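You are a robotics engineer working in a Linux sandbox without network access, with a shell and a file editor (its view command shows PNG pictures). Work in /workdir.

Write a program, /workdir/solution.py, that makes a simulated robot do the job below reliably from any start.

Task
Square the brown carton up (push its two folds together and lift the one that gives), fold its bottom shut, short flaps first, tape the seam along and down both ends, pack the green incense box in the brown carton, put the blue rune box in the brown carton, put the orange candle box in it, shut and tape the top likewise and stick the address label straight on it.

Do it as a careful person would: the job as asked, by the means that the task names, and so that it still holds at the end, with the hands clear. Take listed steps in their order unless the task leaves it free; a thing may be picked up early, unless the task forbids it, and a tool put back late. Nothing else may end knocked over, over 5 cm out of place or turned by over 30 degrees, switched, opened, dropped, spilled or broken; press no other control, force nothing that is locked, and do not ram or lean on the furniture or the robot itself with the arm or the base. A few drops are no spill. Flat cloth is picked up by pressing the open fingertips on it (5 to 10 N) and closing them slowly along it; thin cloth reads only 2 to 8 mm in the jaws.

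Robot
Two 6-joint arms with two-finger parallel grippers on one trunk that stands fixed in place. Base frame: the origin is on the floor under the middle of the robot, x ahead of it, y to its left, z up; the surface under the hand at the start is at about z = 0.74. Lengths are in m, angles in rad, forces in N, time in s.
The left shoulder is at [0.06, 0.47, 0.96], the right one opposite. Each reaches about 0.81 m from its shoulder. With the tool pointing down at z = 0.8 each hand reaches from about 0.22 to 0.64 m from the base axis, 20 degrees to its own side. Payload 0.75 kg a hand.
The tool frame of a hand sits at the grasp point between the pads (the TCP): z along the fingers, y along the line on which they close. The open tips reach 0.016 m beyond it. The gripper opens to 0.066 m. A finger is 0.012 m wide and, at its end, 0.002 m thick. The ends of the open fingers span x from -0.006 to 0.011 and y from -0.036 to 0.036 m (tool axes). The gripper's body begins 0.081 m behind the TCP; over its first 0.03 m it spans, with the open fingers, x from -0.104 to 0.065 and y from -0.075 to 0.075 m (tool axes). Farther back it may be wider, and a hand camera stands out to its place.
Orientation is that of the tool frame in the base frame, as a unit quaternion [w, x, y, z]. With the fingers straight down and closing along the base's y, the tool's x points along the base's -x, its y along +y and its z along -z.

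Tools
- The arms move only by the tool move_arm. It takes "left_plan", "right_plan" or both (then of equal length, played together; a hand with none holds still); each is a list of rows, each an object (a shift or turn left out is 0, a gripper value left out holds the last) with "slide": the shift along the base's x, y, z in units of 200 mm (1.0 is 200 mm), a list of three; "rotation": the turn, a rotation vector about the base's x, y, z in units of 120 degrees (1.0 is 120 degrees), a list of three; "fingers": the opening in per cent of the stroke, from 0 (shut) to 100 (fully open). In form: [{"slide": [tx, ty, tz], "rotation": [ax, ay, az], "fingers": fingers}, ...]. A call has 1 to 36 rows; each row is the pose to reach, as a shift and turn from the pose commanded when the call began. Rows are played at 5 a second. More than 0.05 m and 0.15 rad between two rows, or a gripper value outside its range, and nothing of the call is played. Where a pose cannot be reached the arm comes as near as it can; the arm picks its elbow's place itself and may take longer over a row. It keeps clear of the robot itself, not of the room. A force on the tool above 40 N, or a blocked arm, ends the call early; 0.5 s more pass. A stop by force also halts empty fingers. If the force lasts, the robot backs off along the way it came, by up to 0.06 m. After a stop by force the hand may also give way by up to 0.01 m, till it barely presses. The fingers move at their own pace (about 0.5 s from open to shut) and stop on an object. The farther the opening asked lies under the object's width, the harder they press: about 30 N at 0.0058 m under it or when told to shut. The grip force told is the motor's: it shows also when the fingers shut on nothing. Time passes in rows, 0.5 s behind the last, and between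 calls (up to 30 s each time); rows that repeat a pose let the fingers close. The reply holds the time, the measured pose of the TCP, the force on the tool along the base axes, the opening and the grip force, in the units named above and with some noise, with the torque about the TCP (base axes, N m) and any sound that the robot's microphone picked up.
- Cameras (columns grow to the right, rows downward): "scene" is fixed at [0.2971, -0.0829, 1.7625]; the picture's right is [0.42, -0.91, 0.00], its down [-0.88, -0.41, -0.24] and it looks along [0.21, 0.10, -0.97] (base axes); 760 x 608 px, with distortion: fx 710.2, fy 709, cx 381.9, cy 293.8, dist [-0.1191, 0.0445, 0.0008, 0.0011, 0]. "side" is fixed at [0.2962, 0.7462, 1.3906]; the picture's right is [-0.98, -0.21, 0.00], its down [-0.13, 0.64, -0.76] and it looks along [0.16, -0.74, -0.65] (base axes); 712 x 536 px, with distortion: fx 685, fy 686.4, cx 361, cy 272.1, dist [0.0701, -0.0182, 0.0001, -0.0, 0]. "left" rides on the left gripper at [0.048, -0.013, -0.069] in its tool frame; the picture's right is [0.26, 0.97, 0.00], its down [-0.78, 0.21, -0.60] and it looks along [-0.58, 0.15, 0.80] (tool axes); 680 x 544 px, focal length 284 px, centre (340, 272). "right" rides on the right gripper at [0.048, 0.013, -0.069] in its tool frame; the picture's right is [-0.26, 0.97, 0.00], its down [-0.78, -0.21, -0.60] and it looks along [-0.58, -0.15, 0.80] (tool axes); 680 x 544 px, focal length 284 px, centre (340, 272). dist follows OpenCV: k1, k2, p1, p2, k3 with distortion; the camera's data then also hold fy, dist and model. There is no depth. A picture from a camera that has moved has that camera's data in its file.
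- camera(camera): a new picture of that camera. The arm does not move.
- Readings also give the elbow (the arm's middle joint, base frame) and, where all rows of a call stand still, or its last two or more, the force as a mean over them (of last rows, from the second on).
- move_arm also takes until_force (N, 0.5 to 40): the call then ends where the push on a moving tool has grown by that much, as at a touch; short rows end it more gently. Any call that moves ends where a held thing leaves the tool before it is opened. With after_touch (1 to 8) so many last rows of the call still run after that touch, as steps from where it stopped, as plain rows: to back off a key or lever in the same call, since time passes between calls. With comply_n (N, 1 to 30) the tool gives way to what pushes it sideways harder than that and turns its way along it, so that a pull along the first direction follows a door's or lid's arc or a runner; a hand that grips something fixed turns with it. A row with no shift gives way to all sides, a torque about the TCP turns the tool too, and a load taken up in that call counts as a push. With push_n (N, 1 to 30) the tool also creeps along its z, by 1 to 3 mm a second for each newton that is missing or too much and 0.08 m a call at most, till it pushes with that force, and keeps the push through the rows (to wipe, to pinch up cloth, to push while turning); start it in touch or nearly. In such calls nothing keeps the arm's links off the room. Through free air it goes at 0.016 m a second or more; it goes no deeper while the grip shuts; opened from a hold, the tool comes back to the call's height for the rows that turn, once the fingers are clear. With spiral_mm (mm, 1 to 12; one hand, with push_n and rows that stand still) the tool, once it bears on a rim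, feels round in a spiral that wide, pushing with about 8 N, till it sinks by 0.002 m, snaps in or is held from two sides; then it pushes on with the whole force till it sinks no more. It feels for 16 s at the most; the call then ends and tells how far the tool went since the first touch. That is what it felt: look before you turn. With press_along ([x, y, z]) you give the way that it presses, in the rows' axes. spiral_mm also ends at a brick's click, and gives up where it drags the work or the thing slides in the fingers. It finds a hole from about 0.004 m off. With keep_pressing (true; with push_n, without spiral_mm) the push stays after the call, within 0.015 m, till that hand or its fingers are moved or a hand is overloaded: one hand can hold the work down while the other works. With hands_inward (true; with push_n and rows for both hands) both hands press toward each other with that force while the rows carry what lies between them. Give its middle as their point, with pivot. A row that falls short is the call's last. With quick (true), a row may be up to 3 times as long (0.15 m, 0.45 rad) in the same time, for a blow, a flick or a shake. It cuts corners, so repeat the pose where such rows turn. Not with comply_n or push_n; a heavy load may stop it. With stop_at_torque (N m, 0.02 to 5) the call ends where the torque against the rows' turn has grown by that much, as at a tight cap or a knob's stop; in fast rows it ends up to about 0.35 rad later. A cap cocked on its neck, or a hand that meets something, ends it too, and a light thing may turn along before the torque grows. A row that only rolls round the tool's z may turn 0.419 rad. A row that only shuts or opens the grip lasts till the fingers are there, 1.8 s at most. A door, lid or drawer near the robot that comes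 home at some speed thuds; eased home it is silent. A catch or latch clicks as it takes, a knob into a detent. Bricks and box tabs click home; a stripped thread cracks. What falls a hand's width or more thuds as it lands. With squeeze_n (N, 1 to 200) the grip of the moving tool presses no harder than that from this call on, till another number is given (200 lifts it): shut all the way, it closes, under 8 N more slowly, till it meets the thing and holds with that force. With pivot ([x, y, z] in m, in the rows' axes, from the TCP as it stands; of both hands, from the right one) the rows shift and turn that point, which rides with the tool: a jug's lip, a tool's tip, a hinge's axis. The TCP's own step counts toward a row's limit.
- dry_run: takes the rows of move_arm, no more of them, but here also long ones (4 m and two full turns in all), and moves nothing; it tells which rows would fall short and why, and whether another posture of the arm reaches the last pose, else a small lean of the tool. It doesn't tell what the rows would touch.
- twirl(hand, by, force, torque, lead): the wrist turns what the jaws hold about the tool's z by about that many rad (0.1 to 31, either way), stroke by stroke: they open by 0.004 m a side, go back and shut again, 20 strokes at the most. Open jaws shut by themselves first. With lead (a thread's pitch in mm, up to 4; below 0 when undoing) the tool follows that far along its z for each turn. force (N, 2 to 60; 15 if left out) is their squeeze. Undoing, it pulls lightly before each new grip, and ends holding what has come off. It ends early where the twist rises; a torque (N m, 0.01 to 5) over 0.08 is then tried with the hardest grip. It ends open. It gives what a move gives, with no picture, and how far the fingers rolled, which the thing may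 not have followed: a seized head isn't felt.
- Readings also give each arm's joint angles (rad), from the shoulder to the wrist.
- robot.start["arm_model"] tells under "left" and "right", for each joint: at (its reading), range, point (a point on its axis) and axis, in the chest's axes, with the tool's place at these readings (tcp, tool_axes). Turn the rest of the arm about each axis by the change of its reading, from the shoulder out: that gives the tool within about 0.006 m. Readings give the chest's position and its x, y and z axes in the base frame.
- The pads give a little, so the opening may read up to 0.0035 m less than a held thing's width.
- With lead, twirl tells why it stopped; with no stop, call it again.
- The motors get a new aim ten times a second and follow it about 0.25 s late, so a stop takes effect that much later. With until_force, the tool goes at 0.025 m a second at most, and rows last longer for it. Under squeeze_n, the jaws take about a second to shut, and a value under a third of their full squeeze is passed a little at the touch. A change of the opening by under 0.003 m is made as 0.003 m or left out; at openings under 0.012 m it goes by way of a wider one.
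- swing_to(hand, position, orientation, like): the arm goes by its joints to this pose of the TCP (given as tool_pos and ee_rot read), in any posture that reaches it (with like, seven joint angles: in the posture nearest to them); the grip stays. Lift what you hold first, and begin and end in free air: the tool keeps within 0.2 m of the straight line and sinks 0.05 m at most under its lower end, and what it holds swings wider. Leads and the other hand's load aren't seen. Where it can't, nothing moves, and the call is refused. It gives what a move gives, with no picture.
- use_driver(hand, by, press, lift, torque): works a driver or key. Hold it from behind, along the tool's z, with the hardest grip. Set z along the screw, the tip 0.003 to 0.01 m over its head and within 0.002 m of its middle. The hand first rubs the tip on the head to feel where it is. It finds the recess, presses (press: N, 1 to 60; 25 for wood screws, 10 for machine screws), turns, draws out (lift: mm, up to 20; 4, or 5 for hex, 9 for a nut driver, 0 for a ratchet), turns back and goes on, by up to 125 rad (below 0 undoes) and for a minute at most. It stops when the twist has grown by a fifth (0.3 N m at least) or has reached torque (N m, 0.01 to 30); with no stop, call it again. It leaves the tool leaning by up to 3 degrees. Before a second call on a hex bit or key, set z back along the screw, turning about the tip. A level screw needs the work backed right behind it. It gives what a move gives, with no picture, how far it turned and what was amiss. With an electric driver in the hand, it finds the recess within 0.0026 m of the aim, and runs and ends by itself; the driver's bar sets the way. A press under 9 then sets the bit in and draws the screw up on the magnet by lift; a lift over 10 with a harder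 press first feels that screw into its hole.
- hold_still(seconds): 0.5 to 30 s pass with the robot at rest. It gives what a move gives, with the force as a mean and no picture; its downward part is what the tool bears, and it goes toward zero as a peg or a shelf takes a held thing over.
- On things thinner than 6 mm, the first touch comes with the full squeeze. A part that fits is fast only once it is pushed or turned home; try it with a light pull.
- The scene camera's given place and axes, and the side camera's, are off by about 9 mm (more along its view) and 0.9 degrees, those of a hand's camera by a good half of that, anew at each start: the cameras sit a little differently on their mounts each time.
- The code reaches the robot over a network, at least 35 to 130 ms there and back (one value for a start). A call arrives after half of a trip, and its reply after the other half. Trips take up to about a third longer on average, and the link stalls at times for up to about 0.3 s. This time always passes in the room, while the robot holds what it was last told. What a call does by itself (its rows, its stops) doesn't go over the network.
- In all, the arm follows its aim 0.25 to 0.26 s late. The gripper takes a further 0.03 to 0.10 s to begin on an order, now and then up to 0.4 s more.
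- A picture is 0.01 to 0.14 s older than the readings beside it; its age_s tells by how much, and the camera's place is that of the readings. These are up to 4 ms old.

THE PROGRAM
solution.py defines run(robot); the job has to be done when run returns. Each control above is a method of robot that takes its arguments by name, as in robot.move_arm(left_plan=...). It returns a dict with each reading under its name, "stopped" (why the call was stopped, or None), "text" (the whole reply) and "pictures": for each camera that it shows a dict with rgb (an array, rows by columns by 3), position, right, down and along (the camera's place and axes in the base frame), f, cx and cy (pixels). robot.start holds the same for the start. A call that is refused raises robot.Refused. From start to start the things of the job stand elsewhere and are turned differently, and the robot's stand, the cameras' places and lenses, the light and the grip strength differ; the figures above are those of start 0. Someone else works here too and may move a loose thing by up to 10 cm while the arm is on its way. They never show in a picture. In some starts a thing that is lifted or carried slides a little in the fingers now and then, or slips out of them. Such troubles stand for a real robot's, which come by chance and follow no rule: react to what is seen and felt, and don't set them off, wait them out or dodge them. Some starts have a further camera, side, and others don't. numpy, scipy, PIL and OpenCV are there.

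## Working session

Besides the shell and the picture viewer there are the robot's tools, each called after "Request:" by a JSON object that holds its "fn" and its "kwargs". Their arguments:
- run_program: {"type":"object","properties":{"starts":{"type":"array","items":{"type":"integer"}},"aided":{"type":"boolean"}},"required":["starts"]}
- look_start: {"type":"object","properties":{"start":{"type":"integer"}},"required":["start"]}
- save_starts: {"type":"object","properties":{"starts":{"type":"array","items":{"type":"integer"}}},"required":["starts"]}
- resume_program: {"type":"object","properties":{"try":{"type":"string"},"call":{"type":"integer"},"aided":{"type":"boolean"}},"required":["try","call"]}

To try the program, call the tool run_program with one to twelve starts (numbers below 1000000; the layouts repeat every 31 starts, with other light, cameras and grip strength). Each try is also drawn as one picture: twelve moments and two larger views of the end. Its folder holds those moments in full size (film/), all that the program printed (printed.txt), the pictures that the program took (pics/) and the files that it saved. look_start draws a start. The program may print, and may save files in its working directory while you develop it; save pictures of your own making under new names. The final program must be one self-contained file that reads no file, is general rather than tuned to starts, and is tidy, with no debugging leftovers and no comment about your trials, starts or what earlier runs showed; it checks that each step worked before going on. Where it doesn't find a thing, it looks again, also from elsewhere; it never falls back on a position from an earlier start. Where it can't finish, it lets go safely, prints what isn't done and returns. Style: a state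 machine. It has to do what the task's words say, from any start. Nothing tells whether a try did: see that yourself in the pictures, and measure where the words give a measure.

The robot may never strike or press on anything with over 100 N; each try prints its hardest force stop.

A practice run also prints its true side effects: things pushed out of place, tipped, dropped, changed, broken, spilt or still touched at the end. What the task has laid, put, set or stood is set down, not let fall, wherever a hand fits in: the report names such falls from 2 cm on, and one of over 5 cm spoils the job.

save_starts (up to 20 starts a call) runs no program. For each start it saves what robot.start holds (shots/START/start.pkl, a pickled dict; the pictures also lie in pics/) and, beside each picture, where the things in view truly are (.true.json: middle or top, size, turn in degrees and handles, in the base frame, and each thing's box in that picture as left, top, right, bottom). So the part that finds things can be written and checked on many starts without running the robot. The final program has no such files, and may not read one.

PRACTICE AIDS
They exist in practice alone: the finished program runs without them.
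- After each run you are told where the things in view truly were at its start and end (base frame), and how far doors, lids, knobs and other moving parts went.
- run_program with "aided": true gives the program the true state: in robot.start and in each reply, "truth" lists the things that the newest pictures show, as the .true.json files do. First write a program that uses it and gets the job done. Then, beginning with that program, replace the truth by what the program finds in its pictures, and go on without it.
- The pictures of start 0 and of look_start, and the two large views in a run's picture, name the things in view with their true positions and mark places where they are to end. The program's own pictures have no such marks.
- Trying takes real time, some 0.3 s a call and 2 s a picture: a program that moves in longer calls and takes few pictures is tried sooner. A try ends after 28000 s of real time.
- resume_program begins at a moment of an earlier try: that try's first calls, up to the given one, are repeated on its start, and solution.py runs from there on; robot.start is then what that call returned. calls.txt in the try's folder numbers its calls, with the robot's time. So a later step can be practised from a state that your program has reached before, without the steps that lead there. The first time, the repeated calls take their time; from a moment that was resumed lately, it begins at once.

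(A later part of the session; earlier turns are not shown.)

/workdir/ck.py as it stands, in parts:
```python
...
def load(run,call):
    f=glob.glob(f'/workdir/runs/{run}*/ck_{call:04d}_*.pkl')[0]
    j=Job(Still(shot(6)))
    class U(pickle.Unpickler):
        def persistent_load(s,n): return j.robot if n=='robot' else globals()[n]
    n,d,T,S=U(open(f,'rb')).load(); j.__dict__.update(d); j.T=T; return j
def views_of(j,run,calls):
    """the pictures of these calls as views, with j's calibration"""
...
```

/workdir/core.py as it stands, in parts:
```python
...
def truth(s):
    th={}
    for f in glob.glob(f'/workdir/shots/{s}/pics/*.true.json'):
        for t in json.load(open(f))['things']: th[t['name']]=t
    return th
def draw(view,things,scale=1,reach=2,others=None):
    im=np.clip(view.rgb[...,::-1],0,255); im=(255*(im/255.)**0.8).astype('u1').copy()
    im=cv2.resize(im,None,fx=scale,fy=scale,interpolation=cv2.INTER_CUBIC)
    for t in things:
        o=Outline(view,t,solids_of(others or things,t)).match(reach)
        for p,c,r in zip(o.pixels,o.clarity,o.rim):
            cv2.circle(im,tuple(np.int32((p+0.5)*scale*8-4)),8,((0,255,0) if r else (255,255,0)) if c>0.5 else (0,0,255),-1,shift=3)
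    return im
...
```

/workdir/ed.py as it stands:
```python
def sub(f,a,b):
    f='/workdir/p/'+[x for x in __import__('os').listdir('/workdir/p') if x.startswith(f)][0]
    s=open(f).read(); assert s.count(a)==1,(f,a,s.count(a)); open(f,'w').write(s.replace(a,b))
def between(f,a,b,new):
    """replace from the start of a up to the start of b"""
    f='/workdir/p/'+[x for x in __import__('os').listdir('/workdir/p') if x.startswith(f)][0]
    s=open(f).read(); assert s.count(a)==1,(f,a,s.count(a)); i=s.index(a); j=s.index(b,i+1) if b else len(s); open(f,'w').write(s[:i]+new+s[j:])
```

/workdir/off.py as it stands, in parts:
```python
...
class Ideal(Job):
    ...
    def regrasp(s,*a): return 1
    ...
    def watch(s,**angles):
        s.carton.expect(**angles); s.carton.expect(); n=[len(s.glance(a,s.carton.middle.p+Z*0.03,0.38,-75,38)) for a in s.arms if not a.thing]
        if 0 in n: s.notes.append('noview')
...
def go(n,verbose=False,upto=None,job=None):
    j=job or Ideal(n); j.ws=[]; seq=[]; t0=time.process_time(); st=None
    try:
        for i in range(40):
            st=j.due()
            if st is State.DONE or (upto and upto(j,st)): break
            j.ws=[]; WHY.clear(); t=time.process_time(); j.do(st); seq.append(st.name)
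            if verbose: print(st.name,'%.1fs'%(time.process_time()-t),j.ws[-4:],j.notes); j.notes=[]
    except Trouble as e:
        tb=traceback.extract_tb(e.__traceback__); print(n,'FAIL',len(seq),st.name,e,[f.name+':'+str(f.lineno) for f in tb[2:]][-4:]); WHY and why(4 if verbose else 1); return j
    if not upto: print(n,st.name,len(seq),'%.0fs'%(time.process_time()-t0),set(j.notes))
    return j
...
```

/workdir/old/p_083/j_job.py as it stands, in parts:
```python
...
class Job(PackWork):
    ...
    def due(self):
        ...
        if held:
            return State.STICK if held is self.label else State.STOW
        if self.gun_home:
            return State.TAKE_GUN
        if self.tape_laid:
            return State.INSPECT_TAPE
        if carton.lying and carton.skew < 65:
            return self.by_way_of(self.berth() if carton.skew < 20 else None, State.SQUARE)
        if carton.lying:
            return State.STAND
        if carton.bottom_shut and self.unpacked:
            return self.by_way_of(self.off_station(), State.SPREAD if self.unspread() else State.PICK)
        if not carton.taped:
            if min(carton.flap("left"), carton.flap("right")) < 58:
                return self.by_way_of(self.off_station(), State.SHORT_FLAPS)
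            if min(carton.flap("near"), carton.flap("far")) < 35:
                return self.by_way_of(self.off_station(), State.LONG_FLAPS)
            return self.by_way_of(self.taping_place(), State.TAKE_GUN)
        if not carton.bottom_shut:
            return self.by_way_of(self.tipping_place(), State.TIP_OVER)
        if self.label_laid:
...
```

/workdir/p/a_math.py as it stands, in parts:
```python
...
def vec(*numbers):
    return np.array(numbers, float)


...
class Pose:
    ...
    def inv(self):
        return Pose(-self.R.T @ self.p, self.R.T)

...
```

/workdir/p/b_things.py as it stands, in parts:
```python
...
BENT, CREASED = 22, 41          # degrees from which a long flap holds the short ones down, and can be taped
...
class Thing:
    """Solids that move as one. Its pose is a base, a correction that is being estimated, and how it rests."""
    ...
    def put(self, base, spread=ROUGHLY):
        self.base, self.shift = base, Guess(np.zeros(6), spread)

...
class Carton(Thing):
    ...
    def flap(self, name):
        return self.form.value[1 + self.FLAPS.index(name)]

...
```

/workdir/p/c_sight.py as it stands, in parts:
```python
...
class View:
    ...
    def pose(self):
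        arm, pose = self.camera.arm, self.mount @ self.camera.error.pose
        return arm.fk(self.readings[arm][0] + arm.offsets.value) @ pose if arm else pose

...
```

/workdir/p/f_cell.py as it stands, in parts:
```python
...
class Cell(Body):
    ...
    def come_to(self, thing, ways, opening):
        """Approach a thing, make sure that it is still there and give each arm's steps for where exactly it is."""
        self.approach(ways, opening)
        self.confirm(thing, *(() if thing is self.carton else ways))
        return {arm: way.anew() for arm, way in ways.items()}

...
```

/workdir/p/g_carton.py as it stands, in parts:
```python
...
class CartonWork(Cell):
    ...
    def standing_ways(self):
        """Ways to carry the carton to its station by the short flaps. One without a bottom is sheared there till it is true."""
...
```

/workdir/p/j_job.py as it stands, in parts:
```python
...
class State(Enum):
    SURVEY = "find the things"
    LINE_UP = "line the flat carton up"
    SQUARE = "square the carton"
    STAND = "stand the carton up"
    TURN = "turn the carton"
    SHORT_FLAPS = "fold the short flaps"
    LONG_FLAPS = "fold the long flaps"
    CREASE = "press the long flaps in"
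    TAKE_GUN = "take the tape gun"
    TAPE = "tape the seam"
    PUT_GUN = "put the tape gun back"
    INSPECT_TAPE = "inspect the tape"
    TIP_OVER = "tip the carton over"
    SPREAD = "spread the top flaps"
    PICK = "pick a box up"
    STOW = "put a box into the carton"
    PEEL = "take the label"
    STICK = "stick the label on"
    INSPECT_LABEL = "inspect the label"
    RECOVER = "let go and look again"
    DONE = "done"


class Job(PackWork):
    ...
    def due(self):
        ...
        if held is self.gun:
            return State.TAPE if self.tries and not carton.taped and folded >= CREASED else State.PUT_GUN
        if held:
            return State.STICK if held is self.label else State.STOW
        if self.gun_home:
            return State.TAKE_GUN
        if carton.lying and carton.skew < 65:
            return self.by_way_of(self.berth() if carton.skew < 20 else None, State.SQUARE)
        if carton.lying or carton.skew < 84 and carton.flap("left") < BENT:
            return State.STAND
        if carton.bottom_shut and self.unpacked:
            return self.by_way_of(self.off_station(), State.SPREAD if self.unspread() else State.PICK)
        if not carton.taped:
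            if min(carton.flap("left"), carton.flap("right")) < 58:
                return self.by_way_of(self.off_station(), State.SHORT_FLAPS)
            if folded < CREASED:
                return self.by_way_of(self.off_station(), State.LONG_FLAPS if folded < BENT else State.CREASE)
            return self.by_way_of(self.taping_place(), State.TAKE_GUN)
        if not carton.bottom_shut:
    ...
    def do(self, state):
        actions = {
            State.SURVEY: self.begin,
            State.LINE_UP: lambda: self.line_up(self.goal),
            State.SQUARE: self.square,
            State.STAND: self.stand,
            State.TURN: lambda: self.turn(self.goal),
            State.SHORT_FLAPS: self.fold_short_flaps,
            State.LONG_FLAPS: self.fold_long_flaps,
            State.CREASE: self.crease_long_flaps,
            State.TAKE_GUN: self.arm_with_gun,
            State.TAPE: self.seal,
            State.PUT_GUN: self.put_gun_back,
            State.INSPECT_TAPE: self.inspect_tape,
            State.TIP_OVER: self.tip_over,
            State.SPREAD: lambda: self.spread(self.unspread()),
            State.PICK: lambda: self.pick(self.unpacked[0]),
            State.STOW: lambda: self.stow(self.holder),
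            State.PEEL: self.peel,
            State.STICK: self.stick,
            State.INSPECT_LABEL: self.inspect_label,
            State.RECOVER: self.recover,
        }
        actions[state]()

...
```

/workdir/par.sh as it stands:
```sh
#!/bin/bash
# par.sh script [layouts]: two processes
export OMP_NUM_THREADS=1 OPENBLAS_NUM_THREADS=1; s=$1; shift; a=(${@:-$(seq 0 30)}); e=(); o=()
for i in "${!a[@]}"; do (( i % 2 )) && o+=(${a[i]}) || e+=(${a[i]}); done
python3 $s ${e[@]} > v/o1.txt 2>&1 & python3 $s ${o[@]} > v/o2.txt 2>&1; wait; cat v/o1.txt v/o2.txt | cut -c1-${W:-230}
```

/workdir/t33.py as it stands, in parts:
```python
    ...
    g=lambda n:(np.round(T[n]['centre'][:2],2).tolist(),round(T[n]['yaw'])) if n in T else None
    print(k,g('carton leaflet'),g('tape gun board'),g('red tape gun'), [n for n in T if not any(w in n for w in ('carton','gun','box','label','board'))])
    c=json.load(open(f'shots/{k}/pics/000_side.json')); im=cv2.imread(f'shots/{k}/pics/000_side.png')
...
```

```bash
cd /workdir; kill -INT 21903; sleep 3; cat v/o2.txt | cut -c1-200 | tail -60
```

```text
15 FAIL 3 STAND the right arm has no way to do this ['standing_ways:210', 'plan_both:70', 'plan:62', 'plan:63']
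   (35, 0) bend 1 ease -0.03 at 1.0/19 hi5 room 40 at 0.0 ball 5 vs None [-0.12  0.    0.73] 47
     []
17 DONE 34 45s set()
     [('(455,-70)', 124, (172, 2)), ('(455,-70)', 124, (147, 20))]
19 DONE 34 67s set()
     [('(455,-70)', 124, (172, 2)), ('(475,-90)', 124, (147, 17))]
21 DONE 35 76s set()
     [('(455,-70)', 124, (172, 2)), ('(455,-70)', 124, (147, 20))]
23 DONE 34 77s set()
     [('(455,-70)', 124, (162, 2)), ('(455,-70)', 124, (147, 20))]
25 DONE 34 74s set()
     [('(455,-70)', 124, (162, 2)), ('(475,-90)', 124, (147, 17))]
Traceback (most recent call last):
  File "/workdir/t40.py", line 3, in <module>
    j=go(n); print('    ',[(t[0],t[1],t[2][0][0]) for t in j.info if not isinstance(t,str)])
  File "<string>", line 93, in go
  File "/workdir/p/j_job.py", line 94, in due
    return self.by_way_of(self.taping_place(), State.TAKE_GUN)
                          ~~~~~~~~~~~~~~~~~^^
  File "/workdir/p/h_tape.py", line 249, in taping_place
    return self.place_for(partial(self.taping_ways, self.fetching()[1].inv()),
           ~~~~~~~~~~~~~~^^^^^^^^^^^^^^^^^^^^^^^^^^^^^^^^^^^^^^^^^^^^^^^^^^^^^
  File "/workdir/p/g_carton.py", line 275, in place_for
    best, worth = best_of(options, value, cost)
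                  ~~~~~~~^^^^^^^^^^^^^^^^^^^^^^
  File "/workdir/p/e_plan.py", line 82, in best_of
    worth = value(*option)
  File "/workdir/p/g_carton.py", line 269, in value
    worth = self.merit_at(place(*option), plan)
  File "/workdir/p/g_carton.py", line 77, in merit_at
    worth = merit(plan, *arguments)
  File "/workdir/p/e_plan.py", line 69, in merit
    ways = plan(*arguments)
  File "<string>", line 44, in taping_ways
  File "/workdir/p/h_tape.py", line 240, in taping_ways
    brace = self.plan(left, lambda *option: bracing(carton.top, *option),
  File "<string>", line 62, in plan
  File "/workdir/p/f_cell.py", line 61, in plan
    way = best_way(arm, make, options, self.room(arm, **around_it), cost, least, enough, bends)
  File "<string>", line 65, in best_way
  File "/workdir/p/e_plan.py", line 59, in best_way
    spare = room(way.postures).min()
            ~~~~^^^^^^^^^^^^^^
  File "/workdir/p/f_cell.py", line 58, in <lambda>
    return lambda postures: clearance(arm.balls(postures, opening), solids, touchable, other)
                            ~~~~~~~~~^^^^^^^^^^^^^^^^^^^^^^^^^^^^^^^^^^^^^^^^^^^^^^^^^^^^^^^^
  File "<string>", line 69, in clearance
  File "/workdir/p/e_plan.py", line 21, in clearance
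    room[i] = min(room[i], (cdist(middles[i], theirs) - radii[:, None] - other[1]).min())
                            ~~~~~^^^^^^^^^^^^^^^^^^^^
KeyboardInterrupt
```

```bash
cd /workdir; cat p/g_carton.py
```

```text
# ------------------------------------------------------------------ handling the carton

DRIFTS = (0.06, 0.1)            # the carton may be slid this far to the right while it is squared
SHEARED = 120                   # from this angle between them the walls spring back to square
LONG_FLAP = {"left": "far", "right": "near"}        # which hand works on which
FLAT_MIDDLE = Pose(-X * WIDTH / 2)


def squaring(arm, ground, slide, level=0.0, begun=0.0):
    """One hand's steps to square the flat carton, in stages. The left holds its fold down, the right lifts the other.

    The walls are taken well past square, as they spring back. The level is that of the table for this hand.
    """
    table = ground.moved(Z * (TABLE + level))

    def at(skew, force=0.0, ease_off=0.0):
        swing, rock = rad(min(skew, 88)), rad(max(skew - 88, 0))
        drift = -X * (slide * (1 - math.cos(swing)) + ease_off)
        right = vec(-LENGTH / 2 - WIDTH * math.cos(swing), 0, WIDTH * math.sin(swing))
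        left = vec(LENGTH * (math.cos(rock) - 0.5), 0, LENGTH * math.sin(rock))
        push = unit(left - right) * force * (skew > begun - 8)
        if arm.side < 0:
            lean = np.interp(skew, (100, 135), (18, 30))
            return touch(table, right + drift + Z * (0.0028 + ease_off * 0.3), aim(0, lean), FORE_CORNER, push)
        lean, down = np.interp(skew, (35, 88), (16, 46)), np.interp(skew, (10, 40, 80, 85), (3, 1.5, 1.5, 0))
        return touch(table, left + drift + Z * 0.0125 * math.sin(rad(lean)), aim(180, lean), FORE_CORNER,
                     -push * (1, 1, min(1, rock * 10)) - Z * down)

    def closing(*skews):
        return [at(skew, np.interp(skew, (2, 3, 6, 7.5, 24, 35, 50, 80, 130, 135), (8, 9, 13.5, 15, 15, 8, 4, 2, 2, 5)))
                for skew in np.r_[skews]]

    out, first, last = ground.R @ X * arm.side, at(2), at(88, 0, 0.012)
    easing = [at(skew, np.interp(skew, (88, 105, 133, 135), (0, 0.5, 0.5, 3)), np.interp(skew, (88, 105), (0.012, 0)))
              for skew in np.r_[135:88:-2]]
    return {"beside": [first.moved(out * 0.01 + Z * 0.035), first.moved(out * 0.009)], "touch": [first],
            "press": closing(2, 3), "break": closing(slice(4, 7), slice(7.5, 25, 1.5), slice(26, 37, 2)),
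            "swing": closing(slice(38, 135, 2), 135, 135) + easing,
            "leave": [last, last.moved(out * 0.02 + Z * 0.015), last.moved(out * 0.035 + Z * 0.07)]}


def hinge(name, angle):
    """A flap's frame on the carton's top: x along its crease, y out of its outer face, z to its free edge."""
    turn, half = {"near": (0, WIDTH), "left": (-90, LENGTH), "far": (180, WIDTH), "right": (90, LENGTH)}[name]
    return Pose(R=Rz(rad(turn))) @ Pose((0, (half + BOARD) / 2, HINGE[name] - HEIGHT / 2), Rx(rad(angle)))


def on_flap(top, name, angle, axes, force=0.0, along=0.0, up=0.058, face=1, at=TIP):
    """The step that presses a fingertip on the outer face (1) or the inner one (-1) of a flap at that angle."""
    flap = hinge(name, angle)
    return touch(top, flap @ vec(along, face * BOARD / 2, up), axes, at, -flap.R[:, 1] * face * force)


def inward(arm):
    """The heading, on the carton, from an arm's side to its middle."""
    return 90 + 90 * arm.side


class CartonWork(Cell):
    """Squaring the carton, turning it about and folding its flaps."""

    def __init__(self, robot):
        super().__init__(robot)
        self.fold_bias = 0.0            # how much higher than usual the right hand takes its fold

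    @property
    def footing(self):
        """The pose on the floor under the carton's middle."""
        return flat_pose(*self.carton.middle.p[:2], self.carton.ground.yaw)

    def merit_at(self, ground, plan, *arguments):
        """How well a plan would go with the carton at that place."""
        kept = self.carton.ground
        self.carton.put(ground)
        worth = merit(plan, *arguments)
        self.carton.put(kept)
        return worth

    def station(self, aside=0.0):
        """Where the carton stands for folding and packing."""
        return flat_pose(max(0.42, self.edge + 0.09), aside, rad(90))

    def depth(self):
        """How far ahead the middle of the lying carton should be."""
        return min(0.465, self.leaflet.ground.p[0] - 0.145) if self.leaflet in self.things else 0.465

    def tilted(self, footing, angle, lift=0.0):
        """The carton's middle when it is rolled about its length by an angle, its lowest edge so far over the table."""
        height = HALF_WIDTH * abs(math.sin(angle)) + self.carton.foot * math.cos(angle)
        return footing @ Pose(Z * (TABLE + height + lift), Rx(angle))

    def rolling(self, start, end, angles, lift):
        """Frames of the carton's middle as it is lifted a little, taken to another footing and angle and set down."""
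        middle = [self.tilted(start.toward(end, t), np.interp(t, (0, 1), angles), lift) for t in np.linspace(0, 1, 9)]
        return [self.tilted(start, angles[0])] + middle + [self.tilted(end, angles[1])]

    # -------------------------------------------------------------- flat

    def flat_room(self, grounds):
        """How far the flat carton's outline stays from everything else at these places."""
        rim = Solid(FLAT_MIDDLE.moved(Z * (TABLE + 0.005)), (LENGTH + WIDTH + BOARD, 2 * ON_FLAPS, 0))
        points = np.vstack([ground @ rim.pose @ rim.edges(0.02)[0] for ground in grounds])
        return min(solid.distance(points).min() for solid in self.surroundings(self.carton))

    def squaring_ways(self, drift):
        def make(arm):
            stages = squaring(arm, self.carton.ground, drift)
            return [step for steps in stages.values() for step in steps[:-1:8] + steps[-1:]]

        return self.plan_both(make, [()], moving=[self.carton])

    def squaring_merit(self, ground, drift):
        """How well the carton can be squared from there, and then stood up."""
        return min(self.merit_at(ground, self.squaring_ways, drift), (self.flat_room([ground]) + 0.008) / 0.015,
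                   self.merit_at(ground @ Pose(-X * drift), self.standing_ways), (ground.p[0] - self.edge) / 0.06)

    def berth(self):
        """A better place to square the carton than where it lies, if there is one and it is needed; else None."""
        def place(ahead, aside, turn):
            return flat_pose(self.depth() + ahead, aside, rad(90 + turn))

        ground = self.carton.ground
        here = max(self.squaring_merit(ground, drift) for drift in DRIFTS) if abs(wrap(ground.yaw - rad(90))) < rad(13) else -1
        if here > 0.6:
            return None
        options = around((0, -0.02, 0.02, -0.04), np.r_[-0.025:0.1:0.012], (0, 8, -8), DRIFTS)
        best, worth = best_of(options, lambda *option: self.squaring_merit(place(*option[:3]), option[3]),
                              strays((0, 0.05, 0, DRIFTS[0]), (4, 1.5, 0.015, 1)))
        return None if here > max(0, worth - 0.3) else place(*best[:3])

    def line_up(self, end):
        """Slide the flat carton to another place under two fingertips."""
        carton = self.carton
        start, finish = carton.ground @ FLAT_MIDDLE, end @ FLAT_MIDDLE

        def slide(ahead, aside):
            return [start.toward(finish, t).moved(vec(ahead, aside, 0) * math.sin(math.pi * t)) for t in np.linspace(0, 1, 9)]

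        middles = slide(*max(around((0, -0.025, 0.025, -0.05), (0, -0.025, 0.025)), key=lambda bulge: min(
            self.flat_room([middle @ FLAT_MIDDLE.inv() for middle in slide(*bulge)[2:]]), 0.008) - 0.05 * norm(bulge)))

        def make(arm, heading, lean):
            points = [middle @ vec(arm.side * 0.09, 0, TABLE + 0.012) for middle in middles]
            steps = [touch(Pose(), point, aim(heading * arm.side, lean), REAR_CORNER,
                           -Z * 7 + (point - before) / max(norm(point - before), 0.002) * 2.5)
                     for before, point in zip(points[:1] + points, points + points[-1:])]
            return [steps[0].moved(Z * 0.03), steps[0].moved(0)] + steps + [steps[-1].moved(0), steps[-1].moved(Z * 0.03)]

        ways = self.plan_both(make, around((-60, -80, -40), (20, 30, 10)), touching=[carton])
        self.approach(ways, 0)
        self.confirm(carton)
        self.follow({arm: way.steps[1:] for arm, way in ways.items()}, 0.008)
        carton.put(end)
        self.watch()

    def square(self):
        """Push the folds together. Taken too low the right one does not give, taken too high the finger slips over it."""
        carton, left, right = self.carton, self.left, self.right
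        drift = max(DRIFTS, key=partial(self.squaring_merit, carton.ground))
        self.approach(self.squaring_ways(drift), 0)
        self.confirm(carton)
        beside = {arm: squaring(arm, carton.ground, drift)["beside"][-1] for arm in self.arms}
        levels = self.feel(beside, TABLE, REAR_CORNER)
        levels[right] += self.fold_bias
        stages = {arm: squaring(arm, carton.ground, drift, levels[arm], carton.skew) for arm in self.arms}

        def stage(name, pace):
            """Tells how much farther apart than meant the fingertips then are."""
            self.follow({arm: stages[arm][name] for arm in self.arms}, pace)
            return norm(left.pose @ FORE_CORNER - right.pose @ FORE_CORNER) - norm(left.aim @ FORE_CORNER - right.aim @ FORE_CORNER)

        self.follow({arm: stages[arm]["beside"][1:] for arm in self.arms})
        self.settle(right, within=0.0006)
        stage("touch", 0.003)
        gap = stage("press", 0.01)
        if gap > -0.012:
            gap = stage("break", 0.01)
        if abs(gap) > 0.012:
            self.fold_bias += math.copysign(0.0013, gap)
            if gap > 0:
                self.follow({arm: [Step(step.pose, step.force * 0.6, step.at).moved(0) for step in stages[arm]["break"][::-4]]
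                             for arm in self.arms}, 0.01)
            self.follow({arm: stages[arm]["beside"][:1] for arm in self.arms}, 0.01)
            raise Trouble("the carton has stayed flat")
        carton.put(carton.ground @ Pose(-X * (drift + 0.005)))
        stage("swing", 0.01)
        stage("leave", 0.01)
        self.watch(skew=(80, 30))

    # -------------------------------------------------------------- turning

    def standing_ways(self):
        """Ways to carry the carton to its station by the short flaps. One without a bottom is sheared there till it is true."""
        carton = self.carton
        frames = self.rolling(self.footing, self.station(), (-math.pi / 2 * carton.lying, 0), 0.01)
        skews = np.interp(range(len(frames)), (1, 9), (carton.skew if carton.skew > 20 else 90, 90))
        places = list(zip(frames, skews))
        if not carton.bottom_shut:
            places[-1:-1] = [(frames[-2] @ Pose(R=Rz(rad(90 - skew))), skew) for skew in (100, 110, SHEARED, SHEARED, 105, 90)]

        def make(arm, lean, across):
            end, splay = Pose(X * arm.side * LENGTH / 2), np.interp(range(len(places)), (1, 5), (carton.flap(arm.hand), -22))
            grip = Pose(R=Rz(rad(90 * arm.side))) @ Pose((0, across, 0.055), aim(90, lean, 180))
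            steps = [Step(frame @ end @ Pose(Z * HEIGHT / 2, Rz(rad(skew - 90))) @ end.inv() @ hinge(arm.hand, angle) @ grip, Z * 0.4)
                     for (frame, skew), angle in zip(places, splay)]
            return [steps[0].backed(0.046)] + steps + [steps[-1].backed(0.045)]

        return self.plan_both(make, around((25, 15, 35, 45), (-0.015, 0, 0.015)), strays((25, -0.015), (0.004, 1)),
                              moving=[carton], opening=0.04)

    def stand(self):
        """Take the carton by the short flaps of its open end and stand it with that end up."""
        carton = self.carton
        paths = self.come_to(carton, self.standing_ways(), 0.04)
        self.follow({arm: steps[1:2] for arm, steps in paths.items()}, 0.015)
        self.grip(self.arms, 0)
        if min(arm.width for arm in self.arms) < 0.001:
            raise Trouble("a hand has missed its flap")
        carton.stand()
        carton.put(self.station())
        carton.expect(skew=(90, 0))
        self.follow({arm: steps[2:-2] for arm, steps in paths.items()}, 0.012)
        self.settle(*self.arms)
        self.follow({arm: steps[-2:-1] for arm, steps in paths.items()}, 0.003)
        self.grip(self.arms, STROKE)
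        self.follow({arm: steps[-1:] for arm, steps in paths.items()})
        self.watch(skew=(90, 0 if carton.bottom_shut else 4), left=(-5, 12), right=(-5, 12), near=(0, 4), far=(0, 4))

    def swept_room(self, footings):
        """How far the foot of the standing carton stays from everything else at these places."""
        rim = Solid(Z * (TABLE + 0.005), (2 * HALF_LENGTH, 2 * HALF_WIDTH, 0))
        points = np.vstack([footing @ rim.pose @ rim.edges(0.02)[0] for footing in footings])
        return min(solid.distance(points).min() for solid in self.surroundings(self.carton))

    def turning_ways(self, end):
        """Ways to slide the standing carton to a footing with two opposite corners caught between the open fingers."""
        def footings():
            return [self.footing.toward(end, t) for t in np.linspace(0, 1, 7)]

        def make(arm, swivel, lean):
            corner, heading = vec(HALF_LENGTH, -HALF_WIDTH, 0) * arm.side, inward(arm) - 45
            point = corner + Rz(rad(heading - swivel)) @ X * STROKE / 2 + Z * (TABLE + self.carton.foot + 0.02)
            steps = [touch(footing, point, aim(heading + swivel, lean), FORE_CORNER, -unit(corner) * 2.5)
                     for footing in footings()]
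            return ([steps[0].backed(0.04), steps[0].backed(0.004)] + steps
                    + [steps[-1], steps[-1].backed(0.004), steps[-1].backed(0.04)])

        if self.swept_room(footings()[2:]) < min(0.004, self.swept_room([self.footing])):
            raise Trouble("there is no room to turn the carton")
        return self.plan_both(make, around((0, 12, -12, 22, -22), (45, 35, 55, 27)), strays((0, 45), (0.003, 0.002)),
                              moving=[self.carton], opening=STROKE)

    def handle(self, paths):
        """Close in on the carton with both open hands and move it."""
        self.follow({arm: steps[1:3] for arm, steps in paths.items()}, 0.006)
        self.follow({arm: steps[3:] for arm, steps in paths.items()}, 0.008)

    def turn(self, end):
        paths = self.come_to(self.carton, self.turning_ways(end), STROKE)
        self.carton.put(end)
        self.handle(paths)
        self.watch()

    def place_for(self, plan, options, place, cost):
        """None if the plan goes well where the carton stands, else the best place to turn it to first."""
        def value(*option):
            worth = self.merit_at(place(*option), plan)
            return min(worth, merit(self.turning_ways, place(*option)) + 0.3) if worth > 0 else worth

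        here = merit(plan)
        if here > 0.6:
            return None
        best, worth = best_of(options, value, cost)
        return None if here > max(0, worth - 0.3) else place(*best)

    def tipping_ways(self, end):
        """Ways to lay the carton down, clamped by its end walls between the open fingertips, which stand nearly square to them."""
        def make(arm, azimuth, slant):
            axes = Rx(-rad(azimuth)) @ aim(inward(arm), 90 - slant)
            point = vec(arm.side * HALF_LENGTH, 0.03, min(0.01, 0.038 - 0.0345 * math.sin(rad(azimuth))))
            frames = self.rolling(self.footing, end, (0, math.pi / 2), 0.012)
            steps = [touch(frame, point, axes, FORE_CORNER, -X * arm.side * 7) for frame in frames]
            first, last = frames[0].R @ X * arm.side, frames[-1].R @ X * arm.side
            return [steps[0].moved(first * 0.016), steps[0].moved(0)] + steps + [steps[-1].moved(0), steps[-1].moved(last * 0.016)]

        return self.plan_both(make, around((50, 65, 35, 80, 20), (12, 15, 8)), strays((50, 12), (0.002, 0.005)),
                              moving=[self.carton], opening=STROKE)

    def tipping_end(self):
        """The best place to lay the carton down from where it stands."""
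        def place(ahead, aside):
            return flat_pose(self.depth() + ahead, aside, rad(90))

        best, _ = best_of(around((0, -0.02), (0, -0.025, 0.025, -0.05, 0.05, -0.075)),
                              lambda *option: merit(self.tipping_ways, place(*option)), strays(0, (8, 2)))
        return place(*best)

    def tipping_place(self):
        def plan():
            if abs(wrap(self.carton.ground.yaw - rad(90))) > rad(15):
                raise Trouble("the carton is turned the wrong way for tipping")
            return self.tipping_ways(self.tipping_end())

        return self.place_for(plan, around((0, -0.03, 0.03, -0.06)), self.station, strays(0, [2]))

    def tip_over(self):
        """Lay the carton down with its taped end away from the robot."""
        carton, end = self.carton, self.tipping_end()
        paths = self.come_to(carton, self.tipping_ways(end), STROKE)
        carton.bottom_shut, carton.taped = True, False
        carton.lay()
        carton.put(end)
        carton.expect(**{name: (0, 0) for name in carton.FLAPS})
        self.handle(paths)
        self.watch(**{name: (0, 6) for name in carton.FLAPS})

    # -------------------------------------------------------------- flaps

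    def sweep(self, make, options, cost=None):
        """Work on the flaps with the closed fingertips of both hands."""
        paths = self.come_to(self.carton, self.plan_both(make, options, cost, moving=[self.carton]), 0)
        self.follow({arm: steps[1:] for arm, steps in paths.items()}, 0.01)

    def spread(self, names):
        """Bend two flaps, one for each hand, so far outwards that they stay out of the way."""
        carton = self.carton

        def make(arm, turn, lean):
            name = names[self.arms.index(arm)]
            start, axes = carton.flap(name), aim(inward(arm) + turn * arm.side, lean)
            steps = [on_flap(carton.top, name, angle, axes, np.interp(start - angle, (-4, 6, 62), (0, 1.5, 3.5)), face=-1)
                     for angle in np.linspace(start + 22, -90, 10)]
            steps += [on_flap(carton.top, name, angle, axes, face=-1) for angle in (-75, -55, -35)]
            return [steps[0].moved(Z * 0.04)] + steps + [steps[-1].moved(Z * 0.05)]

        leans = (40, 30, 50) if "near" in names else (5, 15, 0)
        self.sweep(make, around((0, 20, -20, 40), leans), strays((0, leans[0]), (0.002, 0.004)))
        self.watch(**{name: (-43, 15) for name in names})

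    def fold_short_flaps(self):
        """Press both short flaps in, well past level, as they spring back.

        A carton without a bottom shears if the fingers slide on its flaps, so there their ends lie flat on these.
        """
        carton = self.carton
        flattest, turns = (45, (0, 15, -15, 30)) if carton.bottom_shut else (90, (0, -6, 6))

        def make(arm, turn):
            def at(angle, force=0.0):
                axes = aim(inward(arm) + turn * arm.side, np.interp(angle, (0, 45, 90, 120), (flattest, 45, 45, 39)))
                corner = FORE_CORNER + (REAR_CORNER - FORE_CORNER) * np.interp(angle, (30, 60), (0, 1))
                return on_flap(carton.top, arm.hand, angle, axes, force, up=0.057, at=corner)

            start = carton.flap(arm.hand)
            steps = [at(angle, np.interp(angle - start, (0, 10, 45), (0, 2.5, 5))) for angle in np.linspace(start - 18, 124, 14)]
            return steps + [at(angle) for angle in (120, 100, 80, 60)] + [at(60).moved(Z * 0.04)]

        self.sweep(make, around(turns), strays(0, [0.004]))
        self.watch(left=(66, 20), right=(66, 20))

    def fold_long_flaps(self):
        """Bend the near flap over the short ones while the left hand holds these down, then the far one.

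        Each is pinched by its end, as a push from the side would move the carton.
        """
        carton, left, right = self.carton, self.left, self.right
        leans = {}

        def pinch(arm, angle, down=0.0, lean=None):
            flap = carton.top @ hinge(LONG_FLAP[arm.hand], angle)
            pose = flap @ Pose((-0.085, 0, 0.05), aim(0, lean or leans[arm]))
            return Step(pose, -Z * down, pose.inv() @ flap @ (-X * 0.06))

        def pinching(arm, other=None):
            def make(lean):
                steps = [pinch(arm, angle, 0, lean) for angle in (carton.flap(LONG_FLAP[arm.hand]), 0, 35, 65, 38)]
                return [steps[0].backed(0.055)] + steps + [steps[-1].backed(0.06)]

            way = self.plan(arm, make, around((60, 50, 70, 40)), strays(60, [0.004]), moving=[carton], opening=0.04, other=other)
            leans[arm] = way.option[0]
            return way

        def take(arm, to):
            begun = carton.flap(LONG_FLAP[arm.hand])
            self.follow({arm: [pinch(arm, begun)]}, 0.015)
            self.grip([arm], 0)
            if arm.width < 0.001:
                raise Trouble(f"the {arm.hand} hand has missed its flap")
            self.follow({arm: [pinch(arm, angle, 4) for angle in ramp(begun, to, 6)]})

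        def holding(turn, tilt):
            def at(x, y, z, lean, force=0.0):
                step = touch(carton.top, vec(x, y, z), Rx(-rad(tilt)) @ aim(180 + turn, lean, 90), TIP + Y * 0.0345)
                return Step(step.pose, -Z * force)

            return [at(-0.055, -0.008, 0.085, 28), at(-0.055, -0.008, 0.03, 25), at(-0.053, -0.008, -0.01, 22, 2),
                    at(-0.051, -0.016, 0.03, 22), at(-0.03, -0.022, 0.07, 24), at(0.02, -0.03, 0.13, 30)]

        hold = self.plan(left, holding, around((0, 6, 12), (0, 4, 8)), strays(0, (0.005, 0.006)), moving=[carton], opening=STROKE)
        self.approach({right: pinching(right)}, 0.04)
        holds = self.come_to(carton, {left: hold}, STROKE)[left]
        take(right, min(carton.flap("near"), 0) * 0.2)
        self.follow({left: holds[1:2]})
        self.settle(left)
        self.follow({left: holds[2:3]}, 0.007)
        self.follow({right: [pinch(right, angle, 5) for angle in ramp(0, 50, 6)]})
        self.follow({left: holds[3:]}, 0.012)
        self.follow({right: [pinch(right, angle, 5) for angle in (55, 60, 65)]})
        carton.expect(skew=(90, 0), near=(65, 0), left=(87, 0), right=(87, 0))

        self.approach({left: pinching(left, right.balls())}, 0.04)
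        take(left, 65)
        self.follow({arm: [pinch(arm, angle, 2) for angle in (55, 45, 38)] for arm in self.arms})
        self.grip(self.arms, 0.02)
        self.follow({arm: [pinch(arm, 38).backed(0.07)] for arm in self.arms})
        self.watch(near=(33, 25), far=(33, 25))

    def crease_long_flaps(self):
        """Press both long flaps well past level, so that they stay nearly shut."""
        carton = self.carton

        def make(arm, turn, lean):
            def at(angle, force=0.0):
                return on_flap(carton.top, LONG_FLAP[arm.hand], angle, aim(inward(arm) + turn, lean), force, -0.023)

            steps = [at(angle, np.interp(angle, (28, 38, 75), (0, 1, 4))) for angle in np.linspace(10, 108, 11)]
            return steps + [at(angle) for angle in (100, 75, 50, 28)]

        self.sweep(make, around((-15, -5, -25, 8, -40), (50, 40, 60)), strays((-15, 50), (0.003, 0.004)))
        self.watch(near=(45, 25), far=(45, 25))
```

```bash
cd /workdir; head -16 v/o2.txt | cut -c1-200; export OMP_NUM_THREADS=1 OPENBLAS_NUM_THREADS=1; cat > t41.py <<'EOF'
exec(open('/workdir/ck.py').read())
j=load('085_start42',703); V=views_of(j,'085_start42',[707,708,713,714,712,705,701,702,700])
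for v in V: print(v.file)
EOF
python3 t41.py; grep -n "" runs/085_start42/calls.txt | sed -n 703,716p | cut -c1-120
```

```text
1 DONE 34 45s set()
     [('(455,-70)', 124, (172, 2)), ('(455,-70)', 124, (147, 20))]
3 LINE_UP 40 394s set()
     []
5 DONE 34 50s set()
     [('(455,-70)', 124, (172, 2)), ('(455,-70)', 124, (147, 20))]
7 DONE 35 55s set()
     [('(455,-70)', 124, (172, 2)), ('(455,-70)', 124, (147, 20))]
9 FAIL 2 STAND the left arm has no way to do this ['standing_ways:210', 'plan_both:70', 'plan:62', 'plan:63']
   (15, -0.015) bend 1 ease 0.19 at 13.0/19 lo2 room 0 at 0.0 ball 5 vs None [-0.12  0.    0.73] 0
     []
11 FAIL 3 STAND the right arm has no way to do this ['standing_ways:210', 'plan_both:70', 'plan:62', 'plan:63']
   (35, 0.015) bend 1 ease -0.01 at 1.0/19 hi5 room 40 at 0.0 ball 5 vs None [0.84 0.   0.69] 56
     []
13 DONE 34 52s set()
     [('(455,-70)', 124, (172, 2)), ('(455,-70)', 124, (147, 20))]
/workdir/runs/085_start42/pics/746_left.png
/workdir/runs/085_start42/pics/747_scene.png
703:703 1263.8 s move_arm
704:704 1267.2 s move_arm
705:705 1268.4 s swing_to
706:706 1269.6 s swing_to
707:707 1270.8 s swing_to
708:708 1273.4 s move_arm
709:709 1274.2 s move_arm
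710:710 1274.9 s move_arm
711:711 1275.7 s move_arm
712:712 1278.2 s move_arm
713:713 1278.3 s camera
714:714 1278.4 s camera
715:715 1280.2 s move_arm
716:716 1282.3 s move_arm
```

```bash
cd /workdir; export OMP_NUM_THREADS=1 OPENBLAS_NUM_THREADS=1; cat > e1.py <<'EOF'
from ed import *
sub('g', '''"""Ways to carry the carton to its station by the short flaps. One without a bottom is sheared there till it is true."""''',
 '''"""Ways to carry the carton to its station by the short flaps. One that stands already is sheared there till it is true."""''')
sub('g', '''        if not carton.bottom_shut:
            places[-1:-1]''', '''        if not carton.lying:
            places[-1:-1]''')
sub('g', '''        carton = self.carton
        paths = self.come_to(carton, self.standing_ways(), 0.04)
''', '''        carton = self.carton
        paths = self.come_to(carton, self.standing_ways(), 0.04)
''')
sub('g', 'self.watch(skew=(90, 0 if carton.bottom_shut else 4), left', 'self.watch(skew=(90, 0) if carton.bottom_shut else (85, 6), left')
sub('j', '''        if carton.lying or carton.skew < 84 and carton.flap("left") < BENT:
            return State.STAND
''', '''        if carton.lying:
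            return State.STAND
        if carton.skew < 87 - 4 * self.visits[State.TRUE_UP] and carton.flap("left") < BENT:
            return State.TRUE_UP
''')
sub('j', '''    TURN = "turn the carton"
''', '''    TRUE_UP = "shear the carton till it is true"
    TURN = "turn the carton"
''')
sub('j', '''            State.STAND: self.stand,
''', '''            State.STAND: self.stand,
            State.TRUE_UP: self.stand,
''')
EOF
python3 e1.py; sed -i 's/j.ws=\[\]; WHY.clear(); t=time.process_time(); j.do(st)/j.ws=[]; j.visits[st]+=1; WHY.clear(); t=time.process_time(); j.do(st)/' off.py
cat > t42.py <<'EOF'
__name__='x'; exec(open('/workdir/off.py').read())
for n in map(int,sys.argv[1:]):
    t=time.process_time(); j=go(n,upto=lambda j,s: s is State.SHORT_FLAPS or j.visits[s]>2); print(n,[s.name[:4] for s in j.visits for _ in range(j.visits[s])],'%.0fs'%(time.process_time()-t),flush=True)
EOF
timeout 500 ./par.sh t42.py 3 9 11 15 26 12 18 28
cat > t41.py <<'EOF'
exec(open('/workdir/ck.py').read())
j=load('085_start42',703); V=views_of(j,'085_start42',[713,714]); a=j.right
ok=j.regrasp(a,V,np.r_[-60:40:3]); held=Thing('g',a.thing.parts,a.grasp); held.put(a.pose)
print(ok, a.width)
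cv2.imwrite('v/a.png',np.hstack([cv2.resize(draw(v,[held],1,2,j.things),(760,608)) for v in V]))
EOF
python3 t41.py
```

```text
3 FAIL 4 TRUE_UP the left arm has no way to do this ['standing_ways:210', 'plan_both:70', 'plan:62', 'plan:63']
   (15, 0.015) bend 1 ease -0.30 at 0.0/19 lo2 room -1000 at 0.0 
3 ['SURV', 'LINE', 'SQUA', 'STAN', 'TRUE'] 2s
11 ['SURV', 'LINE', 'SQUA', 'STAN', 'TRUE'] 5s
26 ['SURV', 'LINE', 'SQUA', 'STAN', 'TRUE'] 16s
18 ['SURV', 'LINE', 'SQUA', 'STAN', 'TRUE'] 31s
9 ['SURV', 'SQUA', 'STAN', 'TRUE'] 1s
15 FAIL 3 STAND the right arm has no way to do this ['standing_ways:210', 'plan_both:70', 'plan:62', 'plan:63']
   (35, 0) bend 1 ease -0.04 at 1.0/13 hi5 room 29 at 0.0 ball 5 vs None [-0.12  0.    0.73] 29
15 ['SURV', 'LINE', 'SQUA', 'STAN'] 29s
12 ['SURV', 'LINE', 'SQUA', 'STAN', 'TRUE'] 29s
28 ['SURV', 'LINE', 'SQUA', 'STAN', 'TRUE'] 12s
False 0.0216
```

View /workdir/v/a.png

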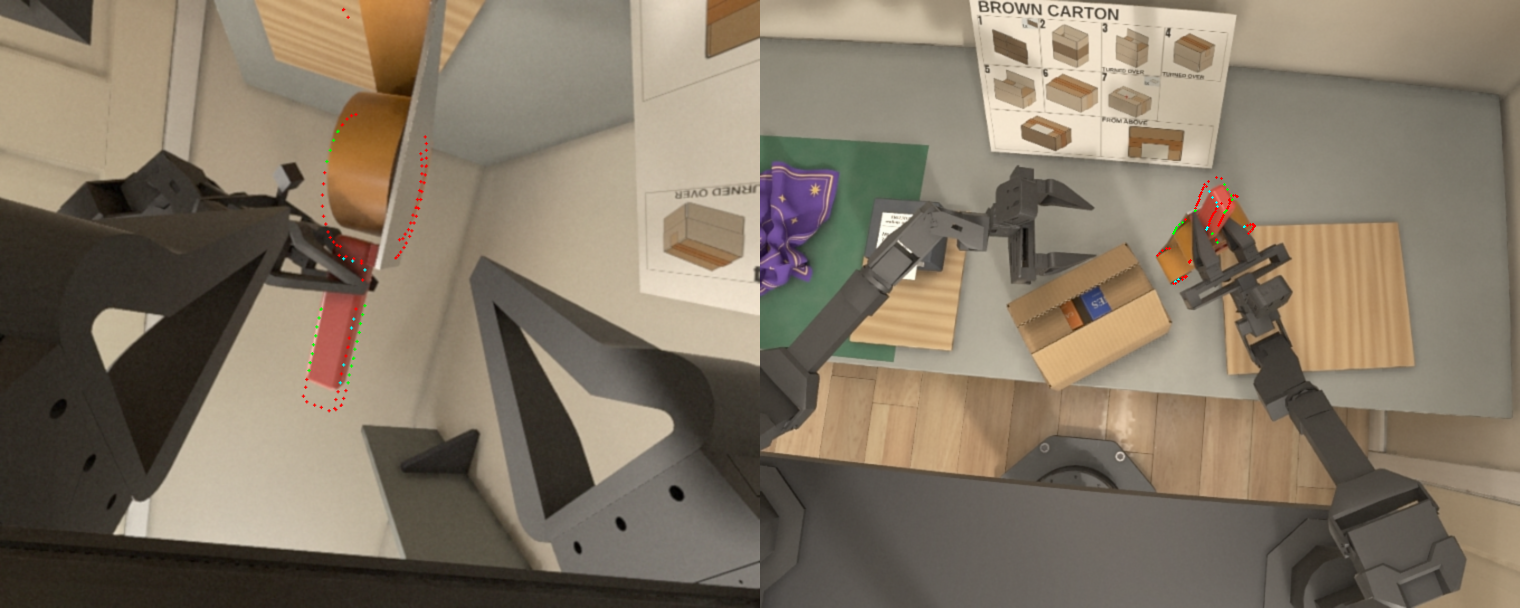

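```bash
cd /workdir; export OMP_NUM_THREADS=1 OPENBLAS_NUM_THREADS=1; cat p/c_sight.py | sed -n '/^class Outline/,/^def candidates/p'; cat > t41.py <<'EOF'
exec(open('/workdir/ck.py').read())
j=load('085_start42',703); V=views_of(j,'085_start42',[713,714]); a=j.right
t=V[0].truth.get('red tape gun') or V[1].truth['red tape gun']; print(t)
M=a.pose@a.grasp; print('prior err in gun frame',(M.inv()@vec(*t['centre'])-vec(-0.141,0.05,0))*1e3,(M.inv()@vec(*t['handles'][0])-vec(-0.235,0.032,0))*1e3)
v=V[0]; im=np.clip(v.rgb[...,::-1],0,255).astype('u1')[0:400,220:460]; im=cv2.resize(im,None,fx=2,fy=2,interpolation=cv2.INTER_CUBIC)
held=Thing('g',a.thing.parts,a.grasp); held.put(a.pose)
cv2.imwrite('v/a.png',np.hstack([im,draw(v,[held],2,2,j.things)[0:800,440:920]]))
EOF
python3 t41.py
```

```text
class Outline:
    """Points on the edges of a thing that should show in a view, and where the picture has them."""

    def __init__(self, view, thing, others=(), parts=None, step=0.008):
        self.view, self.thing = view, thing
        solids, pose = thing.solids(), view.pose
        parts = [i for i, solid in enumerate(solids) if solid.colour] if parts is None else parts
        edges = [solids[i].edges(step) for i in parts]
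        self.part = np.repeat(parts, [len(points) for points, _ in edges])
        self.local = np.vstack([points for points, _ in edges])
        along = np.vstack([directions @ solids[i].pose.R.T for i, (_, directions) in zip(parts, edges)])
        points = self.points(solids)
        solids = solids + list(others)

        def cast(targets):
            hits = [solid.hit(pose.p, unit(targets - pose.p)) for solid in solids]
            first, index = np.argmin([depth for depth, _ in hits], axis=0), np.arange(len(targets))
            return (np.array([depth for depth, _ in hits])[first, index], np.array([n for _, n in hits])[first, index],
                    first)

        reach = np.linalg.norm(points - pose.p, axis=1)
        seen = view.shows(points, pose) & (cast(points)[0] > reach - 0.0015)
        self.keep(seen)
        points, along, reach = points[seen], along[seen], reach[seen]
        aside = unit(np.cross(points - pose.p, along)) * (reach * 1.2 / view.focal[0])[:, None]
        (depth_a, normal_a, solid_a), (depth_b, normal_b, solid_b) = cast(points + aside), cast(points - aside)
        colours, own = np.array([str(solid.colour) for solid in solids]), len(solids) - len(others)
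        mine_a, mine_b = [np.isfinite(depth) & (first < own) & (colours[first] == colours[self.part])
                          for depth, first in ((depth_a, solid_a), (depth_b, solid_b))]
        step_in_depth = np.abs(np.minimum(depth_a, 9) - np.minimum(depth_b, 9)) > 0.012
        real = (mine_a != mine_b) | (mine_a & (step_in_depth | (np.abs((normal_a * normal_b).sum(1)) < 0.9)))
        self.keep(real)
        self.pixels, self.rim = view.project(points[real], pose), (mine_a != mine_b)[real]
        tangent = unit(view.project(points[real] + along[real] * 0.001, pose) - self.pixels)
        self.normal = tangent[:, ::-1] * (1, -1)
        outward = view.project((points + aside * np.where(mine_a, -1, 1)[:, None])[real], pose) - self.pixels
        self.normal *= np.sign((self.normal * outward).sum(1))[:, None]
        self.colour, self.zoom = colours[self.part], np.maximum(1, view.focal[0] / 950 / reach[real])
        self.offset = self.clarity = np.zeros(len(self.pixels))

    def keep(self, which):
        self.part, self.local = self.part[which], self.local[which]

    def points(self, solids):
        R, p = np.array([solid.pose.R for solid in solids]), np.array([solid.pose.p for solid in solids])
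        return (R[self.part] @ self.local[..., None])[..., 0] + p[self.part]

    def match(self, reach):
        """Look across each edge for a step that has the thing's colour on its inner side.

        The reach either way is in pixels or, where the edge is near the camera, in millimetres.
        """
        if not len(self.pixels):
            return self
        reach = reach * self.zoom[:, None]
        steps = np.arange(-math.ceil(reach.max()) - 3, math.ceil(reach.max()) + 4)
        line = self.pixels[:, None] + self.normal[:, None] * steps[:, None]
        side = (self.normal[:, ::-1] * (1, -1))[:, None]
        profile = sum(View.sample(self.view.rgb, line + side * shift) for shift in (-1.5, 0, 1.5)) / 3
        change = profile[:, 2:] - profile[:, :-2]
        grey = change.mean(axis=2, keepdims=True)
        edge = np.sqrt(grey[..., 0] ** 2 + 2.5 * ((change - grey) ** 2).sum(axis=2))
        member = np.zeros(line.shape[:2])
        for colour in set(self.colour):
            member[self.colour == colour] = self.view.has(colour, line[self.colour == colour])
        inner, outer, here = member[:, :-6], member[:, 6:], edge[:, 2:-2]
        gate = np.where(self.rim[:, None], (0.1 + 0.9 * inner) * (1 - 0.7 * outer), 0.1 + 0.5 * np.maximum(inner, outer))
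        peak = (here >= edge[:, 1:-3]) & (here >= edge[:, 3:-1])
        merit = peak * gate * here / (here + 10) * np.exp(-0.5 * (steps[3:-3] / reach) ** 2) * (abs(steps[3:-3]) < reach + 1)
        best, index = merit.argmax(1), np.arange(len(merit))
        before, top, after = (edge[index, best + k] for k in (1, 2, 3))
        self.offset = steps[3:-3][best] + np.clip(0.5 * (after - before) / (2 * top - before - after + 1e-6), -0.5, 0.5)
        self.offset, self.clarity = self.offset / self.zoom, soft(merit[index, best] - 0.14, 0.14)
        return self

    def misses(self, points):
        return ((self.view.project(points) - self.pixels) * self.normal).sum(1) / self.zoom - self.offset


def solids_of(things, but=None):
    return [solid for thing in things if thing is not but for solid in thing.solids()]


def fit(sought, views, things, reaches, calibrate=False):
    """Adjust the sought things till their edges lie on those in the pictures, looking ever less far for these.

    The other things may hide parts of them. To calibrate is to adjust the arms and cameras along with them.
    """
    guesses = dict.fromkeys(guess for owner in sought + (views if calibrate else []) for guess in owner.guesses())
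    sightings = list(itertools.product(views, sought))
    free = [(guess, i) for guess in guesses for i in np.flatnonzero(guess.spread)]
    spread = np.array([guess.spread[i] for guess, i in free])
    for reach in reaches:
        others = {thing: solids_of(things, thing) for thing in sought}
        outlines = [Outline(view, thing, others[thing]).match(reach) for view, thing in sightings]
        outlines = [outline for outline in outlines if len(outline.pixels) > 5]
        sightings = [(outline.view, outline.thing) for outline in outlines]
        if not outlines:
            return
        trust = np.concatenate([o.clarity * (o.rim | (reach <= 6)) / (1 + len(o.pixels) / 60) for o in outlines])

        points = [outline.points(outline.thing.solids()) for outline in outlines]
        errors, columns = [outline.misses(p) for outline, p in zip(outlines, points)], []
        for guess, i in free:
            guess.value[i] += guess.spread[i] * 1e-3
            moved = {thing: thing.solids() for thing in {o.thing for o in outlines} if guess in thing.guesses()}
            columns.append(np.concatenate([o.misses(o.points(moved[o.thing])) if o.thing in moved else
                                           o.misses(p) if guess in o.view.guesses() else error
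                                           for o, p, error in zip(outlines, points, errors)]))
            guess.value[i] -= guess.spread[i] * 1e-3
        error, move = np.concatenate(errors), np.zeros(len(free))
        J = (np.array(columns) - error).T * 1e3
        stray = np.array([guess.value[i] - guess.expected[i] for guess, i in free]) / spread
        for scale in np.geomspace(reach, max(0.7, reach / 5), 6):
            weight = trust / (1 + ((error + J @ move) / scale) ** 2) ** 2 / max(1.0, reach / 3) ** 2
            move = -np.linalg.solve(J.T @ (J * weight[:, None]) + np.eye(len(free)), J.T @ (weight * error) + stray)
        for (guess, i), change in zip(free, move * spread):
            guess.value[i] += change


def agreement(thing, views, things, parts=None, reach=3):
    """The share of a thing's rim, as it should show in these views, that the pictures bear out."""
    outlines = [Outline(view, thing, solids_of(things, thing), parts).match(reach) for view in views]
    borne_out = sum((outline.clarity * outline.rim * (np.abs(outline.offset) < reach)).sum() for outline in outlines)
    return borne_out / max(sum(outline.rim.sum() for outline in outlines), 20)


def showing(thing, views, things, parts=None):
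    """A score for comparing guesses: it grows with each edge point that is found and falls with each that is not."""
    outlines = [Outline(view, thing, solids_of(things, thing), parts).match(5) for view in views]
    return sum(((o.clarity * np.exp(-(o.offset / 6) ** 2) - 0.35) * (0.6 + 0.4 * o.rim)).sum() for o in outlines)


def from_above(view, middle, half, z, cell):
    """The points of a level square, rows along x and columns along y, and their pixels."""
    ticks = np.arange(-round(half / cell), round(half / cell) + 1) * cell
    points = np.stack(np.broadcast_arrays(middle[0] + ticks[:, None], middle[1] + ticks, z), -1)
    return points, view.project(points)


def table_edge(view, cell=0.005):
    """How far ahead of the robot the grey of the table begins."""
    points, pixels = from_above(view, (0.3, 0), 0.6, TABLE, cell)
    grey, shown = view.has("grey", pixels), view.shows(points)
    rise = ((grey[4:] - grey[:-4]) * shown[4:] * shown[:-4]).sum(1)
    ahead = points[2:-2, 0, 0]
    return ahead[np.argmax(np.convolve(rise, np.ones(3), "same") * (ahead > 0.17) * (ahead < 0.43))]


def candidates(thing, view, around, reach, yaws, others, edge, count=3, cell=0.004):
{'name': 'red tape gun', 'centre': [0.57, -0.233, 0.998], 'size': [0.307, 0.125, 0.058], 'yaw': 88.0, 'tilt': 92, 'foot_top_z': [0.841, 1.156], 'handles': [[0.56, -0.224, 1.092]]}
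prior err in gun frame [15.1182  8.536   8.0183] [15.5993 10.3839 11.2309]
```

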